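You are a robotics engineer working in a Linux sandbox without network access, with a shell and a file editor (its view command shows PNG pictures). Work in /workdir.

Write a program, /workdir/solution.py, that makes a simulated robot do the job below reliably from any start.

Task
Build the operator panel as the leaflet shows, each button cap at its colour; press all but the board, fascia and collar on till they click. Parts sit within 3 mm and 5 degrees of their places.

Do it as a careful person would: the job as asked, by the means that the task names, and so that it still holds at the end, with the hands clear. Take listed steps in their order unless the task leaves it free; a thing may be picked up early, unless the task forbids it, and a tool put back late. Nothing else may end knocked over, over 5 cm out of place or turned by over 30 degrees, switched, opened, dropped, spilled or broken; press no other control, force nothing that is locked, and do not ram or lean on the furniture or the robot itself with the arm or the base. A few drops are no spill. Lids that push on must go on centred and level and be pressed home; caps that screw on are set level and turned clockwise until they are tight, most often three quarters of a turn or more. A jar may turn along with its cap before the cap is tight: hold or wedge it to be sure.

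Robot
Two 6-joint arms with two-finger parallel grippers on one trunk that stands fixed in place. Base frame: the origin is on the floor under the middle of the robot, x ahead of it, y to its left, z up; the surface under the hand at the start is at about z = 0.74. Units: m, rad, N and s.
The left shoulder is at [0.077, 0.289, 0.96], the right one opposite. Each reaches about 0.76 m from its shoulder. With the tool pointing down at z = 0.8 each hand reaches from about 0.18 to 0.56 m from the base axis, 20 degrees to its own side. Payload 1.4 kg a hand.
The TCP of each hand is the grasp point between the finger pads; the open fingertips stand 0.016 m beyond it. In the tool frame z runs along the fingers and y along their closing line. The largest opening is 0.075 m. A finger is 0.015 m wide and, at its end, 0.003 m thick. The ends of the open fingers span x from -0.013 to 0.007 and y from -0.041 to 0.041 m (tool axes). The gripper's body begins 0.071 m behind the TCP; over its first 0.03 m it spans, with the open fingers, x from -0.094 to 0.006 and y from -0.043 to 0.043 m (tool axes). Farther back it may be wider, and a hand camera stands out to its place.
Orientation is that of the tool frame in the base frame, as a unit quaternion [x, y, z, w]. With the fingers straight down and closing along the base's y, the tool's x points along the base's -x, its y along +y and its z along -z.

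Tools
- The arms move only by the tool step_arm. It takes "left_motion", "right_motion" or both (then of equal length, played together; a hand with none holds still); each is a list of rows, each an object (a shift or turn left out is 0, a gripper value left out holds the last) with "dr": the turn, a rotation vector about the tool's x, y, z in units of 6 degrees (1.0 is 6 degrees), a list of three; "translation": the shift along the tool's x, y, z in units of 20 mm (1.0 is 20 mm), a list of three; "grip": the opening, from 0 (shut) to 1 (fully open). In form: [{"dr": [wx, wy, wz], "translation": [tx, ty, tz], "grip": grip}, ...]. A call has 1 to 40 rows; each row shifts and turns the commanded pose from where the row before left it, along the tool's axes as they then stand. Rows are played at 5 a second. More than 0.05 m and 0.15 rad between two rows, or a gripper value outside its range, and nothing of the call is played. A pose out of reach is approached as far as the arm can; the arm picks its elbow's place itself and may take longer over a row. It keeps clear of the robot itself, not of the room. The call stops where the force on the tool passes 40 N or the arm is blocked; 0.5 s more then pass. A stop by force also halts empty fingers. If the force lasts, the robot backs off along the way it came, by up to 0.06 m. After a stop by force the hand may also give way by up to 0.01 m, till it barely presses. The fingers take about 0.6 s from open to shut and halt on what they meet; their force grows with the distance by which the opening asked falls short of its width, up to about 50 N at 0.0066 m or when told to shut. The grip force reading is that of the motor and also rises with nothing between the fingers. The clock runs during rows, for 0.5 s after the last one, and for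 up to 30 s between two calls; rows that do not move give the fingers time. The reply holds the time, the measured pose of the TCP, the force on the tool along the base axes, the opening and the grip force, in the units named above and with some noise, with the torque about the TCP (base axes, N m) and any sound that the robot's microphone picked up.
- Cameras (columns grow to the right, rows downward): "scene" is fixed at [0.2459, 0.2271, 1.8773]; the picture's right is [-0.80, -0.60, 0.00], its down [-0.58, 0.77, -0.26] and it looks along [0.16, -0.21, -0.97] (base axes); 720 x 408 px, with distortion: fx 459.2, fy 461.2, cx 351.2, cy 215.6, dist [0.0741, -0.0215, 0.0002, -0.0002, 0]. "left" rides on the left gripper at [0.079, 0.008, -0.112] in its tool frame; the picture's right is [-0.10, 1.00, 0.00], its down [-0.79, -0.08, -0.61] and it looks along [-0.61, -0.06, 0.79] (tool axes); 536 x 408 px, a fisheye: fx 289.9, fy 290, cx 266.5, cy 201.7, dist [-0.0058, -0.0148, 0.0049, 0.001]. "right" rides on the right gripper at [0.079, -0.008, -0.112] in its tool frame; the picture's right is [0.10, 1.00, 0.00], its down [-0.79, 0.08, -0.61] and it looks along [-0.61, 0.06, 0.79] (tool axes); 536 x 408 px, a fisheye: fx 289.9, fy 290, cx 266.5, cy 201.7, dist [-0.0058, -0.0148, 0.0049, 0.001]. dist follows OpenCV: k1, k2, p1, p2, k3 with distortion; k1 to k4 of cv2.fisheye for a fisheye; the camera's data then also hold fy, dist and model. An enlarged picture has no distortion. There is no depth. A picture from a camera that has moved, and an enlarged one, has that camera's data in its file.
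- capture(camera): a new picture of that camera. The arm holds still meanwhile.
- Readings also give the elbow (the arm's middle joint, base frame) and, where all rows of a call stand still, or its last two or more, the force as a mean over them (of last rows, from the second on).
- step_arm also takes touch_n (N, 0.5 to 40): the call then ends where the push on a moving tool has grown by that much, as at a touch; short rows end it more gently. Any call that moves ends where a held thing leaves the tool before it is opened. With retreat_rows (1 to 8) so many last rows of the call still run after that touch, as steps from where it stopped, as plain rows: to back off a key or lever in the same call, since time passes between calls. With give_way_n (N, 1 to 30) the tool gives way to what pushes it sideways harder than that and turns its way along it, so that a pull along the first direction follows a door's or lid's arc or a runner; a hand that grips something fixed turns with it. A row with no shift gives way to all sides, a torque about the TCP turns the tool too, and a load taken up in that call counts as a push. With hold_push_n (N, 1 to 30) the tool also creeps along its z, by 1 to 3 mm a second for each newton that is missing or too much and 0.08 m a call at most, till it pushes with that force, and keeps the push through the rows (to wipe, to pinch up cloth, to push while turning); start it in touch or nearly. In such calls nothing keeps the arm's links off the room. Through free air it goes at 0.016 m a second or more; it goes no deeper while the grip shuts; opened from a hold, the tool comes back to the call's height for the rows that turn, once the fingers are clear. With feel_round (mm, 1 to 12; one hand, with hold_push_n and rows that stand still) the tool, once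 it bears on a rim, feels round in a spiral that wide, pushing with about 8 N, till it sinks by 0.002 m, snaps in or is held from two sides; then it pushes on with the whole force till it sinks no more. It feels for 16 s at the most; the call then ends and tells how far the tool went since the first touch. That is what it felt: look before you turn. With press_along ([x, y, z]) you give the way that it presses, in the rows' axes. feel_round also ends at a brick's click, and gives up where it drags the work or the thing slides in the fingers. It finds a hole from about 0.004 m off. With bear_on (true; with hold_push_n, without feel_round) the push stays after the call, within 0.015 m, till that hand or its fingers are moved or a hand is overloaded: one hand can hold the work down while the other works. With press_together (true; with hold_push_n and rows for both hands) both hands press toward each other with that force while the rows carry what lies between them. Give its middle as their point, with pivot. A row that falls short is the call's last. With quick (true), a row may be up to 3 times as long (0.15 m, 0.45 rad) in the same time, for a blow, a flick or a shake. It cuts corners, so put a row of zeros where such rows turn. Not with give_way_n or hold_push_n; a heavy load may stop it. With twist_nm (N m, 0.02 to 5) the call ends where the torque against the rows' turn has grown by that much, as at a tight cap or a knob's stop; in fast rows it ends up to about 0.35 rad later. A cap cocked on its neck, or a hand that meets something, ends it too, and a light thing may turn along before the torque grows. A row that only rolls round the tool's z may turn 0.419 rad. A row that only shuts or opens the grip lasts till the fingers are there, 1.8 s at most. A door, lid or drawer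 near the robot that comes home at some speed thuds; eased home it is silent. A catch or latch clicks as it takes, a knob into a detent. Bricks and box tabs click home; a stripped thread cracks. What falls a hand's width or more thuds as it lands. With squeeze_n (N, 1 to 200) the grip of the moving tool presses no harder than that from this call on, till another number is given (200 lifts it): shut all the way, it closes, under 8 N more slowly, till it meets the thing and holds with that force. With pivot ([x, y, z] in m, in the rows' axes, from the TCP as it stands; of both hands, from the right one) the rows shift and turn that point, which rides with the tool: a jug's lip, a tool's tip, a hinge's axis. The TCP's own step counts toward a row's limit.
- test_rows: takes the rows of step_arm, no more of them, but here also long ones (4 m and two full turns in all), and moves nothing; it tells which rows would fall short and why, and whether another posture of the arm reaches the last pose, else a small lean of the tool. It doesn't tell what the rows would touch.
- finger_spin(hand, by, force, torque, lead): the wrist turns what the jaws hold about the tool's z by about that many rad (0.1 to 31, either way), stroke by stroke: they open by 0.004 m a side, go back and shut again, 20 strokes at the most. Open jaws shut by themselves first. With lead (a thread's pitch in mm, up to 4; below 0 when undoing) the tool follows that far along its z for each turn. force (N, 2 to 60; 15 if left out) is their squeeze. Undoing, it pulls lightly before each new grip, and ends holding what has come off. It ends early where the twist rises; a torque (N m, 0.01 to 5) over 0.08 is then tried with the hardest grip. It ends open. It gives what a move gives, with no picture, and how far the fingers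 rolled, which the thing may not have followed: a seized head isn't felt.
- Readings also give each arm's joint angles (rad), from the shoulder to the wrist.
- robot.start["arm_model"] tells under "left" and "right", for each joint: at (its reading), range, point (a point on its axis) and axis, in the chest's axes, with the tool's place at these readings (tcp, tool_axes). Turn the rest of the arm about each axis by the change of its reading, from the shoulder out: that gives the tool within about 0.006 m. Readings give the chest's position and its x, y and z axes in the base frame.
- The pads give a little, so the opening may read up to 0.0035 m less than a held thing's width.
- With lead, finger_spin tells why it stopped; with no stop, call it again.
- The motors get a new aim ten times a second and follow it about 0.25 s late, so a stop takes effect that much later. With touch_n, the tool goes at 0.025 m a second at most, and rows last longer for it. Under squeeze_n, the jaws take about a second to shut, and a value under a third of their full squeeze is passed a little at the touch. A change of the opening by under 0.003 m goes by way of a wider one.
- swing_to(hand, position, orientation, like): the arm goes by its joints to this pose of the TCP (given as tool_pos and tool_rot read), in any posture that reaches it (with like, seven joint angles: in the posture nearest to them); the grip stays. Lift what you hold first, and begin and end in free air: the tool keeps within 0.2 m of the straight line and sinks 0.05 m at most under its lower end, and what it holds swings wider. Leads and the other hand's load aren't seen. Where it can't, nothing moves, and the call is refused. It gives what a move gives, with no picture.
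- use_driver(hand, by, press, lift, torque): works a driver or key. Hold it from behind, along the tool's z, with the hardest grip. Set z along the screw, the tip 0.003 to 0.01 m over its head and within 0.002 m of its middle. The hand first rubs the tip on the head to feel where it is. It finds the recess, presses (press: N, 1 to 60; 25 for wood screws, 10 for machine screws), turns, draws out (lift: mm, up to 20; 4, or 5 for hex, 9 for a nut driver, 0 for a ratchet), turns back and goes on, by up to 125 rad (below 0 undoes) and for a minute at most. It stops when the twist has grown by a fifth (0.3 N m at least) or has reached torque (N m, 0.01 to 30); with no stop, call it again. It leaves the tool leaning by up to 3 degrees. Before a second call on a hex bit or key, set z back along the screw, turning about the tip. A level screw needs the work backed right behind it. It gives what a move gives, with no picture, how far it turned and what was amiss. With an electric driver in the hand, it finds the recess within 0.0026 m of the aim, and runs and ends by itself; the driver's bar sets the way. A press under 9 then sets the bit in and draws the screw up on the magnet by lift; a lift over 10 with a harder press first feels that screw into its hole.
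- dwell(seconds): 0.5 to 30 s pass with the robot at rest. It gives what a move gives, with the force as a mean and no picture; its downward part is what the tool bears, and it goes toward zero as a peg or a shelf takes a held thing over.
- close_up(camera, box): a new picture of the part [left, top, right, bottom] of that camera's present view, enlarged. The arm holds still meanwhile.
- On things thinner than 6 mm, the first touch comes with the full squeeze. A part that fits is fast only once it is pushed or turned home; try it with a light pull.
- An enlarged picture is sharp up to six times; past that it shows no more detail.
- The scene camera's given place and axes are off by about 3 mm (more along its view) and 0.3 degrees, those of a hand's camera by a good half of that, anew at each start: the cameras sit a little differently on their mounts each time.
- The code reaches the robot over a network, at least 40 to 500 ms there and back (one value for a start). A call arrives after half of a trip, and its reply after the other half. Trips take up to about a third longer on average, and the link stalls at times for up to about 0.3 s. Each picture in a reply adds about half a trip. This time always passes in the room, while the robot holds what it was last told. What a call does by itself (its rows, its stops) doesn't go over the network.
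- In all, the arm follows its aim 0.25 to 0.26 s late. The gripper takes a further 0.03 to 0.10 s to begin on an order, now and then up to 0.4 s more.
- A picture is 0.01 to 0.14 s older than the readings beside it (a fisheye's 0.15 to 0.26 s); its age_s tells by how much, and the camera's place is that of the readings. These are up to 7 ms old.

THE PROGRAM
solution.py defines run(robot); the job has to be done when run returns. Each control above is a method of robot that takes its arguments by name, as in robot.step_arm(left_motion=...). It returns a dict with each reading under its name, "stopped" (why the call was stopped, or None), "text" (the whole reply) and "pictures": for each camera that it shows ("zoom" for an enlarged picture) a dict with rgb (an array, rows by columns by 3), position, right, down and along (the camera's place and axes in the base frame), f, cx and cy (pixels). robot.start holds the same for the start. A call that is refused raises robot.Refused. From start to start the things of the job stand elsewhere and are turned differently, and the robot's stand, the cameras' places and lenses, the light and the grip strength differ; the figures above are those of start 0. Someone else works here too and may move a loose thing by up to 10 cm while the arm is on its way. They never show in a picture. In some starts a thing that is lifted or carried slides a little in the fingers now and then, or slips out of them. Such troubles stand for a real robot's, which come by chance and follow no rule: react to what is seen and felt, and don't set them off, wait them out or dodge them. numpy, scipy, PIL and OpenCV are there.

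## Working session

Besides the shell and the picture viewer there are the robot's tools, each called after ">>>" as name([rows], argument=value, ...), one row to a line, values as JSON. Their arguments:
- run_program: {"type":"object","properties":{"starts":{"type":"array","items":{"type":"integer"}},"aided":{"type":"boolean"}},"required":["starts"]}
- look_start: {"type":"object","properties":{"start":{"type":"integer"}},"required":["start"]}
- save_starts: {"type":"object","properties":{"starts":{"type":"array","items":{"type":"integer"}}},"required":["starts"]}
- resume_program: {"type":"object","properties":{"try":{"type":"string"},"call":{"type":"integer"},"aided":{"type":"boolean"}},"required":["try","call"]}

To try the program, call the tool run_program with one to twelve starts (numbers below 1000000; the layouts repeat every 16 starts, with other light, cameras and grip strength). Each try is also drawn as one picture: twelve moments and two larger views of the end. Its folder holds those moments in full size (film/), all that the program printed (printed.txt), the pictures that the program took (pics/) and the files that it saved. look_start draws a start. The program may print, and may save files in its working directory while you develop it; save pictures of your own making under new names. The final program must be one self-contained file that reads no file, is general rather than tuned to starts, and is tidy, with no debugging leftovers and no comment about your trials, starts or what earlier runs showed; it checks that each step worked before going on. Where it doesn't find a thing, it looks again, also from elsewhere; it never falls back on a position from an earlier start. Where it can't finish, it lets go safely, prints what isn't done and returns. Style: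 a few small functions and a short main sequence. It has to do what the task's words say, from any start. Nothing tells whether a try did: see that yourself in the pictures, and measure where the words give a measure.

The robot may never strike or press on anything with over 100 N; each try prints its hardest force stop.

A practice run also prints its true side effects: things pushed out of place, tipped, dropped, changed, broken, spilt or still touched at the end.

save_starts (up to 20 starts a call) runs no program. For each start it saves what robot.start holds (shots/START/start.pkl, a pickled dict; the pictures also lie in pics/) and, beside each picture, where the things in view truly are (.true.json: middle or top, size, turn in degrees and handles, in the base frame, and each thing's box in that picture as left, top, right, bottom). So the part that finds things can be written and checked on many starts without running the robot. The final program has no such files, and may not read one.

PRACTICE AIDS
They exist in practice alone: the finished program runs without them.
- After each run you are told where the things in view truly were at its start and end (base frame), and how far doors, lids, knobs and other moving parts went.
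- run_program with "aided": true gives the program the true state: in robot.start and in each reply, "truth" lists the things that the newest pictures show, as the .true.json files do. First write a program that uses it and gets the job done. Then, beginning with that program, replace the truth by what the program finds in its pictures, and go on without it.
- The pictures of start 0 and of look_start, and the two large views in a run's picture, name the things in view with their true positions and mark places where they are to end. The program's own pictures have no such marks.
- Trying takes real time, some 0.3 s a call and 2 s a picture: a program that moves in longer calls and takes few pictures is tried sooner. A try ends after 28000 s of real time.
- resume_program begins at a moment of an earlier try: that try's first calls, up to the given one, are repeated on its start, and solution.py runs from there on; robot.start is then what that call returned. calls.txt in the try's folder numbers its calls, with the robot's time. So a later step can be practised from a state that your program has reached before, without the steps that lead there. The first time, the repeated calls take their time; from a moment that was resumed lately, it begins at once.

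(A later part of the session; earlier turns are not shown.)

```bash
cd /workdir && cat src/3_shapes.py src/4_vision.py
```

```text
# ---------------------------------------------------------------- shapes

DARKER, EITHER, LIGHTER, UNSEEN = -1, 0, 1, None
CAP_XS = (-70, -42, -14, 14, 42, 70)
CORNERS = ((-108, 63), (108, 63), (108, -63), (-108, -63))
POTS = ((-85, 32), (-85, -8))
RELAYS = ((-48, -19), (44, -19))
RACK_XS = (-66, -22, 22, 66)
POST = (75, 18)
DISPLAY = (-12, 22)


def ring(x, y, z, hx, hy=None, r=None):
    """A level outline: a circle of radius hx, or a rectangle with corners of radius r."""
    hy, r = (hx, hx) if hy is None else (hy, r or 0)
    angle = (np.arange(4)[:, None] + np.linspace(0, 1, 9 if r > 1 else 2)) * np.pi / 2
    sx, sy = np.array([[1, -1, -1, 1], [1, 1, -1, -1]])[..., None]
    return np.stack([x + sx * (hx - r) + r * np.cos(angle), y + sy * (hy - r) + r * np.sin(angle),
                     z + 0 * angle], -1).reshape(-1, 3)


def line(shade, *outline):
    """A visible outline, with the shade of its inside against its outside."""
    return ring(*outline), shade, False


def block(shade, x, y, heights, *size):
    """A solid prism. It shows its silhouette and hides what lies behind it."""
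    return np.vstack([ring(x, y, z, *size) for z in heights]), shade, True


def lathe(shade, x, y, *profile):
    """A convex solid of revolution through (height, radius) pairs."""
    return np.vstack([ring(x, y, z, r) for z, r in profile]), shade, True


def frame(heights, hx, hy, x0, x1, y0, y1):
    """Four solid bars between a rectangle and an opening in it."""
    spans = ((-hx, x0, -hy, hy), (x1, hx, -hy, hy), (x0, x1, -hy, y0), (x0, x1, y1, hy))
    return [block(UNSEEN, (a + b) / 2, (c + d) / 2, heights, (b - a) / 2, (d - c) / 2)
            for a, b, c, d in spans]


def silhouette(solid):
    """The outline of a solid that is hollow or made of other pieces."""
    return solid[0], solid[1], False


SHAPES = {
    'housing': [
        silhouette(block(EITHER, 0, 0, (2.6, 40), 120, 75, 5)),
        line(LIGHTER, 0, 0, 40, 120, 75, 5), line(DARKER, 0, 0, 40, 117, 72, 1),
        *frame((0, 40), 120, 75, -117, 117, -72, 72), block(UNSEEN, 0, 0, (0, 5), 117, 72),
        block(UNSEEN, 0, 84, (12, 29), 7.5, 9),
        *[piece for x, y in CORNERS for piece in (
            line(LIGHTER, x, y, 40, 8), line(DARKER, x, y, 40, 3), block(UNSEEN, x, y, (0, 39.5), 7))],
        *[line(EITHER, x, y, 11.6, 4.7) for x, y in ((-88, 52), (0, 52), (88, 52), (0, -52))],
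        *[lathe(EITHER, x, -52, (11.6, 2), (19.6, 2), (21.6, 0.8)) for x in (-88, 88)]],
    'rack': [
        block(EITHER, 0, 0, (0.6, 18), 90, 14, 3), line(LIGHTER, 0, 0, 18, 90, 14, 3),
        *[line(DARKER, x, 0, 18, 3.45) for x in RACK_XS]],
    'leaflet': [block(UNSEEN, 0, 108 + z / 5, (z, z + 24), 214, 112 - z / 5) for z in range(0, 312, 24)],
    'board': [
        block(EITHER, 0, 0, (0, 2), 98, 64, 1.5),
        *[line(EITHER, x, -52, 2, 2.9) for x in (-88, 88)],
        *[piece for x in CAP_XS for piece in (
            block(EITHER, x, -47, (2, 8.9), 6, 6),
            lathe(LIGHTER, x, -47, (8.9, 3), (44.4, 3), (46, 1.4)))],
        *[piece for x, y in POTS for piece in (
            block(EITHER, x, y, (2, 10.7), 7, 7),
            lathe(EITHER, x, y, (10.7, 3.4), (44.4, 3.4), (46, 1.8)))],
        block(EITHER, *POST, (2, 19.6), 12, 12),
        lathe(EITHER, *POST, (19.6, 7.7), (52, 7.7), (54, 5.7)),
        block(EITHER, -2, -18, (2, 22), 15, 10.5), block(EITHER, 50, 55, (2, 12.7), 20, 5),
        block(EITHER, *DISPLAY, (2, 9.7), 33, 13), block(UNSEEN, *DISPLAY, (9.7, 16), 28, 8.5),
        *[piece for x, y in RELAYS for piece in (
            block(EITHER, x, y, (2, 5.6), 11, 9), line(LIGHTER, x, y, 13.6, 5.5, 3.5),
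            block(UNSEEN, x, y, (5.6, 13), 6, 4))]],
    'fascia': [
        silhouette(block(DARKER, 0, 0, (5, 13), 120, 75, 5)),
        *frame((5, 13), 120, 75, -50, 26, 4, 40),
        line(EITHER, *DISPLAY, 13, 38, 18), line(EITHER, *POST, 13, 9.1),
        *[line(DARKER, x, y, 13, 3.5) for x, y in CORNERS],
        *[line(EITHER, x, y, 13, 4.2) for x, y in POTS],
        *[piece for x in CAP_XS for piece in (
            line(DARKER, x, -47, 13, 4), line(LIGHTER, x, -68.6, 13, 9.3, 1.8))]],
    'screen': [block(EITHER, 0, 0, (0.5, 15), 36, 15.8, 1.2), line(EITHER, 0, 0, 15.3, 33.5, 13)],
    'relay': [block(EITHER, 0, 0, (1, 19.3), 11, 8.9, 0.6), line(EITHER, 0, 0, 19.3, 11, 8.9, 1.1)],
    'rivet': [lathe(EITHER, 0, 0, (15.2, 7), (24.5, 7), (26, 5.9)), line(EITHER, 0, 0, 26, 5.9),
              lathe(EITHER, 0, 0, (0, 1.3), (2.35, 2.8), (15.2, 2.8))],
    'window': [block(EITHER, 0, 0, (6.4, 15), 44.1, 24.05, 3), line(LIGHTER, 0, 0, 15, 44.1, 24.05, 3),
               line(DARKER, 0, 0, 15, 34, 14), block(UNSEEN, 0, 0, (0.5, 6.4), 37, 17)],
    'cap': [lathe(EITHER, 0, 0, (0.7, 9.05), (15.3, 9.05), (16.6, 8.05)), line(EITHER, 0, 0, 16.6, 8.05),
            line(DARKER, 0, 0, 0.7, 3.3)],
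    'knob': [lathe(EITHER, 0, 0, (0.8, 11.05), (16.2, 11.05), (18.4, 10.1)), line(EITHER, 0, 0, 18.4, 10.1),
             line(DARKER, 0, 0, 0.8, 3.7)],
    'collar': [block(EITHER, 0, 0, (1.2, 9.6), 22), line(LIGHTER, 0, 0, 9.6, 22), line(DARKER, 0, 0, 9.6, 8.5)],
    'mushroom': [lathe(EITHER, 0, 0, (10, 18), (19, 18), (21.7, 16)), line(EITHER, 0, 0, 21.7, 16),
                 block(EITHER, 0, 0, (0.4, 10), 12)],
}
TOPPLERS = ('rivet', 'cap', 'knob')
SYMMETRY = {'housing': 1, 'leaflet': 1, 'board': 1, 'fascia': 1, 'rack': 2, 'screen': 2, 'relay': 2, 'window': 2}


class Thing:
    """Something on the table, with the pose at which it was last seen."""

    def __init__(self, kind, pose, colour=None):
        self.kind, self.pose, self.colour = kind, pose, colour
        self.pieces = SHAPES[kind]
        self.solids = [points for points, _, solid in self.pieces if solid]
        self.points = np.vstack(self.solids)
        self.boxes = np.array([[points.min(0), points.max(0)] for points in self.solids])
        self.size = self.points.max(0) * [2, 2, 1]
        self.middle = np.array([0, 0, self.size[2] / 2])
        self.round = kind not in SYMMETRY
        self.sureness = 0
        self.loose = kind not in ('housing', 'rack', 'leaflet')

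    def __str__(self):
        return f'{self.colour} cap' if self.kind == 'cap' else self.kind

    def body(self):
        return apply(self.pose, self.points)

    def centre(self):
        return apply(self.pose, self.middle)

    @property
    def tipped(self):
        """The quarter turns from upright: 1 for a part on its side, 2 for one upside down."""
        return round(tilt(self.pose) / QUARTER)

    def rest(self, quarters):
        """The part's pose over a place on the table when it is tipped by some quarter turns."""
        return shift(z=self.size[(2, 0, 2)[quarters]] / 2) @ turn('y', quarters * QUARTER) @ shift(*-self.middle)

    def settle(self):
        """Takes the part to have come to rest on the table from about its present pose."""
        yaw = np.arctan2(self.pose[1, 2], self.pose[0, 2]) if self.tipped == 1 else heading(self.pose)
        self.pose = shift(*self.centre()[:2]) @ turn('z', yaw) @ self.rest(self.tipped)


# ---------------------------------------------------------------- pictures

BENCH = np.array([105, 150, 183])
HUES = {'red': (-20, 12), 'orange': (12, 35), 'yellow': (35, 70), 'green': (90, 175),
        'blue': (219, 255)}
FINGER = np.array([[x, y, z] for x, z, thick in (
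    (4.2, 16, 2), (5.7, 14, 2.8), (-6.2, 16, 2), (-9.2, 13, 2.8), (5.7, -14, 7.7), (-30, -11, 7.7))
    for y in (0.4, thick)])
FINGER_ROOT = np.array([[x, y, z] for x, z, thick in (
    (6, -11, 7.5), (-30, -11, 7.5), (6, -66, 32), (-100, -56, 24)) for y in (0, thick)])
PALM = np.array([[x, y, z] for x in (10, -108) for y in (-75, 75) for z in (-58, -110)])


def both_fingers(points, width):
    return [(points + [0, width / 2, 0]) * [1, side, 1] for side in (1, -1)]


def picture_pose(picture):
    axes = np.c_[picture['right'], picture['down'], picture['along']]
    return twist(np.r_[np.multiply(picture['position'], 1000) - TABLE,
                       Rotation.from_matrix(axes).as_rotvec()])


def hidden(points, eye, boxes):
    """Tells for each point and box whether the box lies between the point and the eye."""
    ray = eye - points
    start = points + ray / norm(ray, axis=1, keepdims=True)
    crossings = (boxes - start[:, None, None]) / (ray[:, None, None] + 1e-9)
    enter, leave = crossings.min(2).max(-1), crossings.max(2).min(-1)
    return (enter < leave) & (leave > 0) & (enter < 1)


class View:
    """A close-up from a hand camera, with the camera's true pose."""

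    def __init__(self, picture, camera, tool, width, gain):
        self.rgb, self.camera, self.tool, self.gain = picture['rgb'], camera, tool, gain
        self.f, self.c = picture['f'], np.array([picture['cx'], picture['cy']])
        self.smooth = cv2.GaussianBlur(self.rgb.astype(np.float32), (0, 0), 0.8)
        self.eye, self.from_world = camera[:3, 3], inv(camera)
        hand = [PALM, *both_fingers(FINGER, width), *both_fingers(FINGER_ROOT, width)]
        self.hand = self.cover([apply(tool, points) for points in hand], 3 + self.f / 130)

    def depth(self, points):
        return apply(self.from_world, points)[..., 2]

    def in_front(self, points):
        return points[self.depth(points) > 30]

    def pixels(self, points):
        local = apply(self.from_world, points)
        return self.c + self.f * local[..., :2] / np.maximum(local[..., 2:], 1)

    def rays(self, pixels):
        flat = (pixels - self.c) / self.f
        return np.concatenate([flat, np.ones_like(flat[..., :1])], -1) @ self.camera[:3, :3].T

    def ground(self, pixels, z):
        """Where the rays through some pixels meet the height z."""
        rays = self.rays(pixels)
        return self.eye + rays * (z - self.eye[2]) / np.minimum(rays[..., 2:], -1e-3)

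    def cover(self, hulls, margin=0):
        """A mask of what some convex bodies cover."""
        mask = np.zeros(self.rgb.shape[:2], np.uint8)
        for points in filter(len, hulls):
            outline = cv2.convexHull(np.clip(self.pixels(points), -9999, 9999).round().astype(np.int32))
            cv2.fillConvexPoly(mask, outline, 1)
            if margin:
                cv2.polylines(mask, [outline], True, 1, int(2 * margin))
        return mask > 0

    def at(self, image, pixels):
        u, v = np.float32(pixels[..., 0]), np.float32(pixels[..., 1])
        return cv2.remap(image, u, v, cv2.INTER_LINEAR, borderMode=cv2.BORDER_REPLICATE)

    def clear(self, pixels):
        """Tells which pixels are in the picture and not on the hand."""
        good = ((pixels > 3) & (pixels < np.array(self.hand.shape[::-1]) - 4)).all(-1)
        good[good] = ~self.hand[tuple(pixels[good].astype(int).T[::-1])]
        return good

    def bench_gain(self):
        """The gains that bring the table top to its usual colour."""
        hue, saturation, _ = cv2.split(cv2.cvtColor(self.smooth, cv2.COLOR_RGB2HSV))
        bench = (abs(hue - 205) < 15) & (abs(saturation - 0.5) < 0.2)
        return BENCH / np.median(self.smooth[bench], 0) if bench.mean() > 0.1 else np.ones(3)

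    @cached_property
    def colours(self):
        """A mask for each colour name."""
        hue, saturation, value = cv2.split(cv2.cvtColor(np.float32(self.smooth * self.gain), cv2.COLOR_RGB2HSV))
        hue = np.where(hue > 330, hue - 360, hue)
        masks = {name: (hue >= low) & (hue < high) & (saturation > 0.33) & (value > 35)
                 for name, (low, high) in HUES.items()}
        masks['bench'] = (hue > 192) & (hue < 219) & (saturation > 0.28) & (value > 50)
        rest = ~np.any(list(masks.values()), 0)
        masks['black'], masks['white'] = rest & (value < 110), rest & (value >= 110)
        return {name: mask & ~self.hand for name, mask in masks.items()}

    @cached_property
    def stencil(self):
        """The same view with a light table and everything else dark."""
        other = copy(self)
        other.smooth = cv2.GaussianBlur(np.float32(np.dstack([self.colours['bench']] * 3)) * 100, (0, 0), 1.2)
        return other

    def outline(self, pieces, T, others=()):
        """Points on the outlines of a shape at pose T that can be seen, with normals and shades."""
        found, eye = [], apply(inv(T), self.eye)
        for index, (points, shade, _) in enumerate(pieces):
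            world = apply(T, points)
            depth = self.depth(world)
            edge_on = np.ptp(points[:, 2]) < 0.5 and abs(eye[2] - points[0, 2]) < 0.15 * norm(eye - points.mean(0))
            if shade is UNSEEN or edge_on or depth.min() < 10:
                continue
            pixels = self.pixels(world)
            i = cv2.convexHull(np.float32(pixels), returnPoints=False).ravel()
            j = np.roll(i, -1)
            side = pixels[j] - pixels[i]
            length = norm(side, axis=1) + 1e-9
            ends = np.cumsum(length)
            count = int(np.clip(ends[-1] / 6, 12, 3000))
            along = (np.arange(count) + 0.5) * ends[-1] / count
            k = np.searchsorted(ends, along)
            t = 1 - (ends[k] - along) / length[k]
            t = (t * depth[i[k]] / (t * depth[i[k]] + (1 - t) * depth[j[k]]))[:, None]
            found.append(np.c_[points[i[k]] * (1 - t) + points[j[k]] * t,
                               side[k, ::-1] * [1, -1] / length[k, None],
                               np.full((count, 2), (shade, index))])
        found = np.vstack(found + [np.zeros((0, 7))])
        found = found[self.clear(self.pixels(apply(T, found[:, :3])))]
        solid = np.flatnonzero([piece[2] for piece in pieces])
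        boxes = np.array([[points.min(0), points.max(0)] for points, _, _ in pieces])[solid]
        behind = hidden(found[:, :3], eye, boxes)
        found = found[~(behind & (found[:, 6:] != solid)).any(1)]
        for other in others:
            local = inv(other.pose)
            found = found[~hidden(apply(local @ T, found[:, :3]), apply(local, self.eye), other.boxes).any(1)]
        return found[:, :3], found[:, 3:5], found[:, 5]

    def edges(self, pixels, normals, shades, reach):
        """The way along each normal to the nearest good edge, and how much that edge counts."""
        steps = np.arange(-reach - 1.5, reach + 1.6, 0.5)
        across = pixels[:, None] + normals[:, None] * steps[:, None]
        along = (normals[:, ::-1] * [1, -1])[:, None]
        profile = sum(self.at(self.smooth, across + k * along) for k in (-1, 0, 1)) / 3
        change = profile[:, 4:] - profile[:, :-4]
        size = norm(change, axis=2) * (change.sum(2) * shades[:, None] <= 0)
        before, middle, after = size[:, :-2], size[:, 1:-1], size[:, 2:]
        strength = middle * np.sqrt(70 / (profile[:, 3:-3].mean(2) + 5))
        score = ((middle >= before) & (middle > after)) * strength / (strength + 25)
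        k = (score * np.exp(-0.72 * (steps[3:-3] / reach) ** 2)).argmax(1)
        a, b, c, strength, score = (m[np.arange(len(k)), k] for m in (before, middle, after, strength, score))
        way = steps[3:-3][k] + 0.25 * (a - c) / np.minimum(a - 2 * b + c, -1e-6)
        good = (score > 0) & (strength > 5)
        return way * good, good * strength / (strength + 12)

    def fit(self, pieces, T, spread, others=(), axes=None, prior=None, reaches=(10, 6, 4, 3, 2)):
        """Moves a shape onto the picture's edges.

        The shape is expected at the prior pose, within spread along and about the given axes.
        Returns its pose, the share of its outline that was found, and the pose's covariance.
        """
        prior = T if prior is None else prior
        axes = prior if axes is None else axes
        stiffness = np.diag(1 / np.square(spread))
        for reach in reaches:
            points, normals, shades = self.outline(pieces, T, others)
            if len(points) < 10:
                return prior, 0, inv(stiffness)
            zoom = max(self.f / np.median(self.depth(apply(T, points))) / 5, 1)
            reach *= zoom
            pixels = self.pixels(apply(T, points))
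            way, worth = self.edges(pixels, normals, shades, reach)
            goals = pixels + normals * way[:, None]
            for scale in (reach / 2, reach / 3, reach / 4):
                world = apply(T, points)
                pixels = self.pixels(world)
                miss = ((goals - pixels) * normals).sum(1)
                weight = worth / (1 + (miss / scale) ** 2) ** 2 * 60 / len(points)
                slope = np.c_[self.f * normals, -((pixels - self.c) * normals).sum(1)]
                slope = slope / self.depth(world)[:, None] @ (self.from_world @ axes)[:3, :3]
                slope = np.c_[slope, np.cross(apply(inv(axes), world), slope)]
                normal = slope.T @ (slope * weight[:, None]) + stiffness
                pull = slope.T @ (weight * miss) - stiffness @ untwist(inv(axes) @ T @ inv(prior) @ axes)
                T = axes @ twist(np.linalg.solve(normal, pull)) @ inv(axes) @ T
        return T, np.mean((worth > 0) & (abs(miss) < 1.2 * zoom)), inv(normal)

    def search(self, pieces, guesses, span, others=()):
        """Slides a shape over the picture, from each guess; returns the pose that matches best."""
        blurred = cv2.GaussianBlur(self.smooth, (0, 0), 1.5)
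        slope = cv2.Sobel(blurred, -1, 1, 0) + 1j * cv2.Sobel(blurred, -1, 0, 1)
        slope = np.take_along_axis(slope, abs(slope).argmax(2)[..., None], 2)[..., 0]
        field = slope ** 2 / (abs(slope) + 1e-6) / (abs(slope) + 25) * ~self.hand
        field = np.float32(np.dstack([field.real, field.imag]))
        best = (-1, guesses[0])
        for T in guesses:
            points, normals, _ = self.outline(pieces, T, others)
            if len(points) < 10:
                continue
            keep = slice(None, None, 1 + len(points) // 300)
            world, (nx, ny) = apply(T, points[keep]), normals[keep].T
            middle = world.mean(0)
            most = min(span * self.f / self.depth(middle), 80)
            moves = np.mgrid[-most:most:2.5, -most:most:2.5].reshape(2, -1).T
            seen = self.at(field, self.pixels(world) + moves[:, None])
            scores = (seen * np.c_[nx * nx - ny * ny, 2 * nx * ny]).sum(2).mean(1)
            if scores.max() > best[0]:
                moved = self.eye + self.depth(middle) * self.rays(self.pixels(middle) + moves[scores.argmax()])
                best = (scores.max(), shift(*(moved - middle)) @ T)
        return best[1]

    def locate(self, pieces, guess, spread, span, others=(), tries=6):
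        """Fits a shape that stands on the table from a rough guess, first by its silhouette."""
        body = [(pieces[0][0], DARKER, True)]
        jitter = np.random.default_rng(0).normal(size=(tries, 6)) * np.minimum(spread, (0, 0, 99, 1, 1, 0.1))
        best = (guess, 0, None)
        for k in range(tries):
            T = self.stencil.search(body, [guess @ twist(jitter[k] * 0.7 * (k > 0))], span, others)
            T = self.stencil.fit(body, T, spread, others, prior=guess, reaches=(30, 20, 12, 8))[0]
            best = max(best, self.fit(pieces, T, spread, others, prior=guess), key=lambda found: found[1])
            if best[1] > 0.85:
                break
        return best


def blobs(mask, least):
    """The connected patches of a mask, as arrays of pixels, largest first."""
    opened = cv2.morphologyEx(np.uint8(mask), cv2.MORPH_OPEN, np.ones((3, 3), np.uint8))
    _, labels, stats, _ = cv2.connectedComponentsWithStats(opened)
    order = [k for k in np.argsort(-stats[:, 4]) if k and stats[k, 4] >= least]
    return [np.argwhere(labels == k)[:, ::-1].astype(float) for k in order]


def rectangle(view, blob, z):
    """The pose on the table, length and width of the rectangle round a blob at height z."""
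    (x, y), (a, b), angle = cv2.minAreaRect(np.float32(view.ground(blob, z)[:, :2]))
    return shift(x, y) @ turn('z', (angle + 90 * (b > a)) * DEG), max(a, b), min(a, b)
```

```bash
cd /workdir && cat src/5_arm.py src/6_survey.py
```

```text
# ---------------------------------------------------------------- arms

OPEN = 75
FISHEYE = np.array([536, 408])


def sweep(base, start, end, step):
    """Poses from start to end, the wrist going round the arm's base and the tool turning evenly."""
    ends = []
    for T in (start, end):
        x, y, z = (inv(base) @ T @ WRIST)[:3, 3]
        yaw, roll, lean = Rotation.from_matrix((T @ DOWN)[:3, :3]).as_euler('ZXY')
        ends.append(np.array([np.arctan2(y, x), np.hypot(x, y), z, wrap(yaw - np.arctan2(y, x)), roll, lean]))

    def poses(count):
        a, r, z, yaw, roll, lean = np.linspace(*ends, count + 1).T
        return (base @ turn('z', a) @ shift(r, 0, z) @ turn('z', yaw) @ turn('x', roll)
                @ turn('y', lean) @ DOWN @ inv(WRIST))

    trial = poses(16)
    moves = untwist(inv(trial[:-1]) @ trial[1:])
    bends = abs(np.diff(np.clip(inverse(inv(base) @ trial), LOW, HIGH), axis=0))
    longest = max(norm(moves[:, :3], axis=1).max() / step, norm(moves[:, 3:], axis=1).max() / 0.13, bends.max() / 0.17)
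    return poses(int(16 * longest) + 1)[1:]


class Arm:
    """One arm, moved by true poses of its tool."""

    def __init__(self, robot, side):
        self.robot, self.side = robot, side
        self.calibration = Calibration(side)
        self.sounds, self.hold, self.other = [], None, None
        self.take(robot.dwell(seconds=1))
        self.picture = robot.capture(camera=side)['pictures'][side]
        self.given_mount = inv(self.reading) @ picture_pose(self.picture)
        self.mount = self.given_mount
        self.gain = np.ones(3)

    def take(self, reply):
        side = self.side
        self.reading = twist(np.r_[np.multiply(reply[side + '_tool_pos'], 1000) - TABLE,
                                   Rotation.from_quat(reply[side + '_tool_rot']).as_rotvec()])
        self.width = reply[side + '_width'] * 1000
        self.force, self.stopped, self.at_rest = reply[side + '_wrist_force'][2], reply['stopped'], False
        self.sounds += re.findall(r'\b(snap|click|pop)\b', ' '.join(re.findall('heard:.*', reply.get('text', ''))))

    @property
    def base(self):
        return shift(*self.calibration.terms[12:15]) @ self.calibration.base

    @property
    def pose(self):
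        return self.calibration.true_pose(self.reading)

    def clicked(self):
        """Tells whether a part has clicked home, and not popped out again, since the last pick."""
        return bool(self.sounds) and self.sounds[-1] != 'pop'

    def still_holds(self):
        self.take(self.robot.dwell(seconds=0.5))
        return self.width > self.hold.width - 4

    def step(self, rows, **options):
        self.take(self.robot.step_arm(**{self.side + '_motion': rows}, **options))

    def rows(self, commands):
        """The rows that lead from where the tool is through some commands."""
        commands = np.concatenate([[self.reading], commands])
        moves = untwist(inv(commands[:-1]) @ commands[1:])
        parts = 1 + np.maximum(norm(moves[:, :3], axis=1) / 48, norm(moves[:, 3:], axis=1) / 0.145).astype(int)
        return [{'translation': list(move[:3] / 20), 'dr': list(move[3:] / (6 * DEG))}
                for move in np.repeat(moves / parts[:, None], parts, 0)]

    def go(self, *stations, step=40, width=None):
        """Moves through some poses in free air, step millimetres a row at the most."""
        starts = [self.pose, *stations[:-1]]
        path = np.concatenate([sweep(self.base, a, b, step) for a, b in zip(starts, stations)])
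        rows = self.rows(self.calibration.command(path)) + [{}]
        if width is not None:
            rows[0]['grip'] = min(width / OPEN, 1)
        for first in range(0, len(rows), 40):
            self.step(rows[first:first + 40])
            if self.stopped:
                raise Trouble(f'the {self.side} arm was {self.stopped}')

    def height_over(self, pose):
        return (self.pose - pose)[2, 3]

    def lower(self, pose):
        """Comes down to a pose in short steps, so that no joint turns back. Tells if it got there."""
        lag = 0
        for _ in range(20):
            height = self.height_over(pose)
            if height < 2 or lag > 11 or (lag > 3 and self.force > 6):
                break
            drop = height / np.ceil(height / 7)
            self.go(shift(z=height - drop) @ pose, step=4)
            short = self.height_over(pose) - (height - drop)
            lag = lag + short if short > 0.4 * drop else 0
        return height < 3

    def rise(self, height):
        """Goes straight up, also when the command lay deep in what was under the tool."""
        goal = shift(z=height) @ self.pose
        for _ in range(3):
            if self.height_over(goal) < -height / 2:
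                self.go(goal, step=8)

    def press(self, pose, point, force):
        """Presses a point of the tool's frame down, with the tool at a pose, and eases off."""
        forces = force * np.r_[np.linspace(0, 1, 8), np.ones(5), np.linspace(1, 0, 6)]
        heights = np.interp(np.arange(len(forces)), (-1, 5), (self.height_over(pose), 0))
        self.step(self.rows(self.calibration.command(shift(z=heights) @ pose, forces, point)) + [{}])

    def press_home(self, depth, point, force):
        """Presses down by some depth, harder each time, until there is a click."""
        pose = shift(z=-depth) @ self.pose
        for push in (force, force + 5, force + 10):
            if not self.clicked():
                self.press(pose, point, push)

    def grip(self, width):
        self.step([{'grip': min(width / OPEN, 1)}, {}, {}, {}])

    def station(self, inward, radius, z, pitch, swivel=0):
        """A pose by its bearing from the arm's base toward the other arm; angles in degrees."""
        bearing = inward * DEG * (1 if self.side == 'right' else -1)
        return (shift(*self.base[:2, 3]) @ turn('z', bearing) @ shift(radius, 0, z)
                @ turn('z', swivel * DEG) @ turn('y', -pitch * DEG) @ DOWN)

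    def fisheye(self, points, tool):
        """Where points lie in the camera's whole picture when the tool is at some pose."""
        local = apply(inv(tool @ self.mount), points)
        off = norm(local[..., :2], axis=-1, keepdims=True) + 1e-9
        return (local[..., :2] / off * np.arctan2(off, local[..., 2:]) * self.picture['f']
                + [self.picture['cx'], self.picture['cy']])

    def come_to_rest(self):
        """Waits till the arm has stood still for longer than a picture takes to arrive."""
        for _ in range(5):
            if not self.at_rest:
                before = self.reading
                self.take(self.robot.dwell(seconds=0.5))
                self.at_rest = norm((self.reading - before)[:3, 3]) < 2

    def close_up(self, box):
        self.come_to_rest()
        picture = self.robot.close_up(camera=self.side, box=[int(edge) for edge in box])['pictures']['zoom']
        self.reading = picture_pose(picture) @ inv(self.given_mount)
        return View(picture, self.pose @ self.mount, self.pose, self.width, self.gain)

    def look(self, points, margin=10):
        """A close-up of some points and a margin round them."""
        padded = np.concatenate([np.atleast_2d(points) + way for way in np.r_[np.eye(3), -np.eye(3)] * margin])
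        pixels = np.clip(self.fisheye(padded, self.pose), 0, FISHEYE)
        half = np.maximum(np.ptp(pixels, axis=0) / 2, 45)
        middle = np.clip((pixels.min(0) + pixels.max(0)) / 2, half, FISHEYE - half)
        return self.close_up([*(middle - half), *(middle + half)])

    def learn(self, view, seen, covariance, home):
        """Improves the calibration with a landmark that was seen at one pose and is at another."""
        self.calibration.learn(self.reading, inv(view.tool) @ seen, home, covariance)


# ---------------------------------------------------------------- calibrating

RESTING = np.array([20, 20, 3, 0.01, 0.01, 0.3])
UNCALIBRATED = np.array([30, 30, 25, 0.06, 0.06, 0.1])
PARKED = (-45, 250, 260, 0)
OVERVIEWS = ((30, 370, 300, 15), (30, 410, 300, 25), (45, 400, 300, 25), (15, 370, 300, 20),
             (40, 300, 270, 5), (55, 340, 300, 15))


def fingertips(arm):
    """Where the open fingers truly are, from where they were expected, and how sure that is."""
    fingers = both_fingers(FINGER, arm.width)
    view = arm.look(apply(arm.pose, np.vstack(fingers)), 4)
    view.hand = view.cover([apply(view.tool, [[x, y, z] for y in (-70, 70) for x, z in (
        (6.5, -9), (6.5, -50), (-100, -50), (-30, 35))])])
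    pieces = [(finger, DARKER, False) for finger in fingers]
    T = view.search(pieces, view.tool @ shift(*np.outer((-0.5, 0, 0.87), np.arange(-3, 4, 1.5))), 5)
    T, quality, _ = view.fit(pieces, T, (1.5, 1.5, 1.5, 0.002, 0.002, 0.003), prior=view.tool)
    return quality, (inv(view.tool) @ T)[:3, 3]


def find_mount(arm):
    """Corrects the place of the camera on the hand by the sight of the fingers."""
    sights = []
    for station in (PARKED, (-20, 330, 260, 0), (0, 300, 240, 0), (20, 300, 240, 0)):
        arm.go(arm.station(*station), width=OPEN)
        sights.append(fingertips(arm))
        if sum(quality > 0.85 for quality, _ in sights) == 2:
            break
    best = sorted(sights, key=lambda sight: -sight[0])[:2]
    arm.mount = shift(*-np.mean([offset for _, offset in best], 0)) @ arm.given_mount


def housing_in(view):
    """The pose of the housing in a wide view, and its covariance; or None."""
    for blob in blobs(view.colours['white'], 1500):
        T, length, width = rectangle(view, blob, 19)
        if 200 < length < 360 and 120 < width < 260:
            facing = T @ turn('z', np.pi * (T[0, 1] < 0))
            T, quality, covariance = view.locate(SHAPES['housing'], facing, UNCALIBRATED, 20)
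            if quality > 0.75:
                return T, covariance
    return None


def find_housing(arm, housing):
    """Looks for the housing. Its first sighting fixes its pose for both arms."""
    for station in OVERVIEWS:
        arm.go(arm.station(*station))
        view = arm.close_up(WIDE)
        view.gain = arm.gain = view.bench_gain()
        found = housing_in(view)
        if found:
            housing = housing or Thing('housing', level(found[0]))
            arm.learn(view, *found, housing.pose)
            return housing
    raise Trouble('the housing was not found')


def varied_views(arm, housing, count):
    """Poses that show the housing, in postures as unlike each other as can be."""
    inward, radius, z, swivel, pitch = np.mgrid[0:65:8, 240:560:40, 140:300:50, -45:46:15, -10:41:10].reshape(5, -1)
    poses = arm.station(inward, radius, z, pitch, swivel)
    q, room = arm.calibration.joints(poses)
    pixels = arm.fisheye(apply(housing.pose, ring(0, 0, 30, 110, 65)), poses)
    good = ((room > 0.15) & ((pixels > (40, 15)) & (pixels < (496, 300))).all((1, 2))
            & (pixels[..., 1].mean(1) < 200) & (norm(poses[:, :3, 3] - housing.centre(), axis=1) < 290)
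            & (poses[:, 0, 3] < housing.centre()[0]) & ((poses @ arm.mount)[:, 0, 3] > 190))
    poses, q = poses[good], q[good]
    distance = norm(q - arm.calibration.joints(arm.pose)[0], axis=1)
    chosen = []
    for _ in range(min(count, len(poses))):
        chosen.append(distance.argmax())
        distance = np.minimum(distance, norm(q - q[chosen[-1]], axis=1))
    return poses[sorted(chosen, key=lambda k: q[k, 5])]


def calibrate(arm, housing):
    for pose in varied_views(arm, housing, 8):
        arm.go(pose)
        view = arm.look(housing.body(), 15)
        T, quality, covariance = view.locate(housing.pieces, housing.pose, UNCALIBRATED, 30)
        if quality > 0.75:
            arm.learn(view, T, covariance, housing.pose)
    if len(arm.calibration.sights) < 5:
        raise Trouble(f'the {arm.side} arm could not be calibrated')


# ---------------------------------------------------------------- finding things

WIDE = (90, 15, 446, 270)
SURVEY = ((40, 390, 300, 15), (5, 390, 300, 15), (-25, 390, 300, 15),
          (-25, 230, 260, 0), (10, 230, 260, 0), (45, 230, 260, 0))
SECOND_SURVEY = ((55, 330, 230, 0), (40, 480, 260, 25), (20, 480, 260, 25), (20, 330, 230, 0),
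                 (-10, 330, 230, 0), (-10, 470, 260, 20), (-45, 330, 250, 5), (-10, 170, 230, -10),
                 (35, 170, 230, -10), (70, 230, 240, 0))
KINDS_BY_COLOUR = {'red': ('mushroom',), 'orange': ('cap', 'relay'), 'yellow': ('cap', 'collar'),
                   'green': ('cap',), 'blue': ('cap', 'screen'),
                   'white': ('cap', 'knob', 'rivet', 'window', 'screen')}

INVENTORY = {'rack': 1, 'board': 1, 'screen': 1, 'relay': 2, 'fascia': 1, 'rivet': 4,
             'window': 1, 'cap': 6, 'knob': 2, 'collar': 1, 'mushroom': 1}


def colour_of(view, pixels):
    """The strong colour that fills a good part of some pixels, else white."""
    index = tuple(np.clip(pixels, 0, len(view.rgb) - 1).astype(int).T[::-1])
    shares = {name: view.colours[name][index].mean() for name in HUES}
    name = max(shares, key=shares.get)
    return name if shares[name] > 0.3 else 'white'


class Bench:
    """The table and what is known to stand on it."""

    def __init__(self, housing):
        x, y, yaw = np.mgrid[-150:151:8, 130:300:5, -14:15:1.5].reshape(3, -1)
        self.stands = housing.pose @ shift(x, y) @ turn('z', yaw * DEG)
        self.votes = np.zeros(len(x))
        self.things = [housing, Thing('leaflet', self.stands[0])]
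        self.edge = np.zeros((0, 2), np.float32)

    def all(self, kind):
        return [thing for thing in self.things if thing.kind == kind]

    def one(self, kind):
        return next(iter(self.all(kind)), None)

    def others(self, thing):
        return [other for other in self.things if other is not thing]

    def missing(self):
        return [kind for kind, count in INVENTORY.items() if len(self.all(kind)) < count]

    def add(self, thing):
        """Adds a part. Of two in one place, or of too many of a kind, the least sure is dropped."""
        self.things.append(thing)
        rivals = [other for other in self.things if other.loose
                  and norm(other.centre() - thing.centre()) < (other.size[1] + thing.size[1]) / 3]
        crowd = rivals if len(rivals) > 1 else self.all(thing.kind)
        if len(rivals) > 1 or len(crowd) > INVENTORY[thing.kind]:
            self.things.remove(min(crowd, key=lambda other: other.sureness if other.loose else np.inf))

    def panel(self):
        """The housing and the parts that are fitted to it."""
        return [thing for thing in self.things if not thing.loose and thing.kind not in ('rack', 'leaflet')]

    def unexplained(self, view, mask):
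        """The part of a mask that lies over the table and on nothing that is known."""
        edge = np.linspace(self.edge, np.roll(self.edge, 1, 0), 30).reshape(-1, 2)
        table = view.cover([view.in_front(np.c_[edge, np.zeros(len(edge))])])
        table = cv2.erode(np.uint8(table), np.ones((7, 7), np.uint8)) > 0
        known = view.cover([view.in_front(thing.body()) for thing in self.things], 2 + view.f / 250)
        return mask & table & ~view.hand & ~known

    def extend(self, view):
        """Adds the table top that a wide view shows."""
        for blob in blobs(view.colours['bench'], 3000):
            points = view.ground(blob[::7], 0)
            points = points[norm(points - view.eye, axis=1) < 900, :2]
            self.edge = cv2.convexHull(np.float32(np.r_[self.edge, points]))[:, 0]

    def add_rack(self, view):
        """Looks for the rack in front of the housing."""
        guess = self.one('housing').pose @ shift(y=-150)
        T, quality, _ = view.locate(SHAPES['rack'], guess, RESTING, 40, self.things, 1)
        if quality > 0.8 and view.clear(view.pixels(apply(T, ring(0, 0, 9, 90, 14)))).all():
            self.things.append(Thing('rack', level(T)))

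    def place_leaflet(self, view):
        """Lets a view vote for the poses of the leaflet that have paper inside and table outside."""
        table = cv2.GaussianBlur(np.float32(view.colours['bench']) - 0.5, (0, 0), 1)
        table[view.cover([view.in_front(thing.body()) for thing in self.things if thing.kind != 'leaflet'])] = 0
        for margin in (-15, -4, 4, 15):
            rim = [(x, abs(margin) * (0.42 if margin < 0 else -1), max(-margin, 0)) for x in range(-180, 181, 40)]
            rim += [(side * (210 + 2 * margin), 0.42 * z, z) for side in (-1, 1) for z in range(8, 80, 12)]
            pixels = view.pixels(apply(self.stands, rim))
            self.votes += np.sign(margin) * (view.at(table, pixels) * view.clear(pixels)).sum(1)
        self.one('leaflet').pose = self.stands[self.votes.argmax()]

    def add_plate(self, arm, view, kind, colour):
        """Looks for the board or the fascia by its colour."""
        for blob in blobs(self.unexplained(view, view.colours[colour]), 500)[:2]:
            T, length, width = rectangle(view, blob, 5)
            if 120 < length < 300 and 60 < width < 220 and not self.one(kind):
                near = arm.look(apply(T, ring(0, 0, 20, 110, 70)), 25)
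                guesses = T @ turn('z', np.arange(4) * np.pi / 2)
                T, quality, _ = max((near.locate(SHAPES[kind], guess, RESTING, 40, self.things, 2)
                                     for guess in guesses), key=lambda found: found[1])
                if quality > 0.7:
                    self.add(Thing(kind, level(T)))

    def identify(self, view, point):
        """The small part that a close-up shows near a point, or None."""
        patches = blobs(self.unexplained(view, ~view.colours['bench']), 150)
        if not patches:
            return None
        blob = min(patches, key=lambda blob: norm(blob - view.pixels(point), axis=1).min())
        T, length, _ = rectangle(view, blob, 12)
        colour = colour_of(view, blob)
        best = (0.72, None)
        for kind, quarters in product(KINDS_BY_COLOUR[colour], range(3)):
            if quarters and kind not in TOPPLERS:
                continue
            thing = Thing(kind, T, colour)
            yaws = np.arange(0, 360, 12) if quarters == 1 else np.arange(0, 1 if thing.round else 180, 6)
            guesses = T @ turn('z', yaws * DEG) @ thing.rest(quarters)
            guess = view.search(thing.pieces, guesses, 8 + length / 4, self.things)
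            thing.pose, quality, _ = view.fit(thing.pieces, guess, RESTING * [1, 1, 0.5, 1, 1, 1], self.things,
                                              axes=guess @ inv(thing.rest(quarters)))
            quality -= 0.06 * (quarters > 0)
            if quality > best[0] and abs(thing.body()[:, 2].min()) < 6:
                thing.settle()
                thing.sureness = quality - norm(point - view.eye) / 3000
                best = (quality, thing)
        return best[1]

    def drop_absent(self, view):
        """Forgets the loose parts in whose place a view shows bare table."""
        for thing in [thing for thing in self.things if thing.loose]:
            if view.depth(thing.body()).min() > 40 and view.clear(view.pixels(thing.body())).all():
                covered = view.cover([apply(thing.pose, solid) for solid in thing.solids])
                if view.colours['bench'][covered].mean() > 0.65:
                    self.things.remove(thing)

    def scan(self, arm):
        """Takes a wide view and brings what is known up to date with it."""
        view = arm.close_up(WIDE)
        self.extend(view)
        self.drop_absent(view)
        self.place_leaflet(view)
        if not self.one('rack'):
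            self.add_rack(view)
        for kind, colour in (('board', 'green'), ('fascia', 'black')):
            if not self.one(kind):
                self.add_plate(arm, view, kind, colour)
        for blob in blobs(self.unexplained(view, ~view.colours['bench']), 25):
            T, length, width = rectangle(view, blob, 12)
            point = apply(T, [0, 0, 12])
            if 6 < width < 90 and length < 130 and norm(point - view.eye) < 680:
                thing = self.identify(arm.look(point, length / 2 + 16), point)
                if thing:
                    self.add(thing)



def first_look(arms):
    """Calibrates both arms on the housing and looks over the table."""
    bench = None
    arms[1].go(arms[1].station(*PARKED))
    for arm in arms:
        find_mount(arm)
        housing = find_housing(arm, bench and bench.one('housing'))
        calibrate(arm, housing)
        bench = bench or Bench(housing)
        for station in SURVEY:
            arm.go(arm.station(*station))
            bench.scan(arm)
        arm.go(arm.station(*PARKED))
    return bench
```

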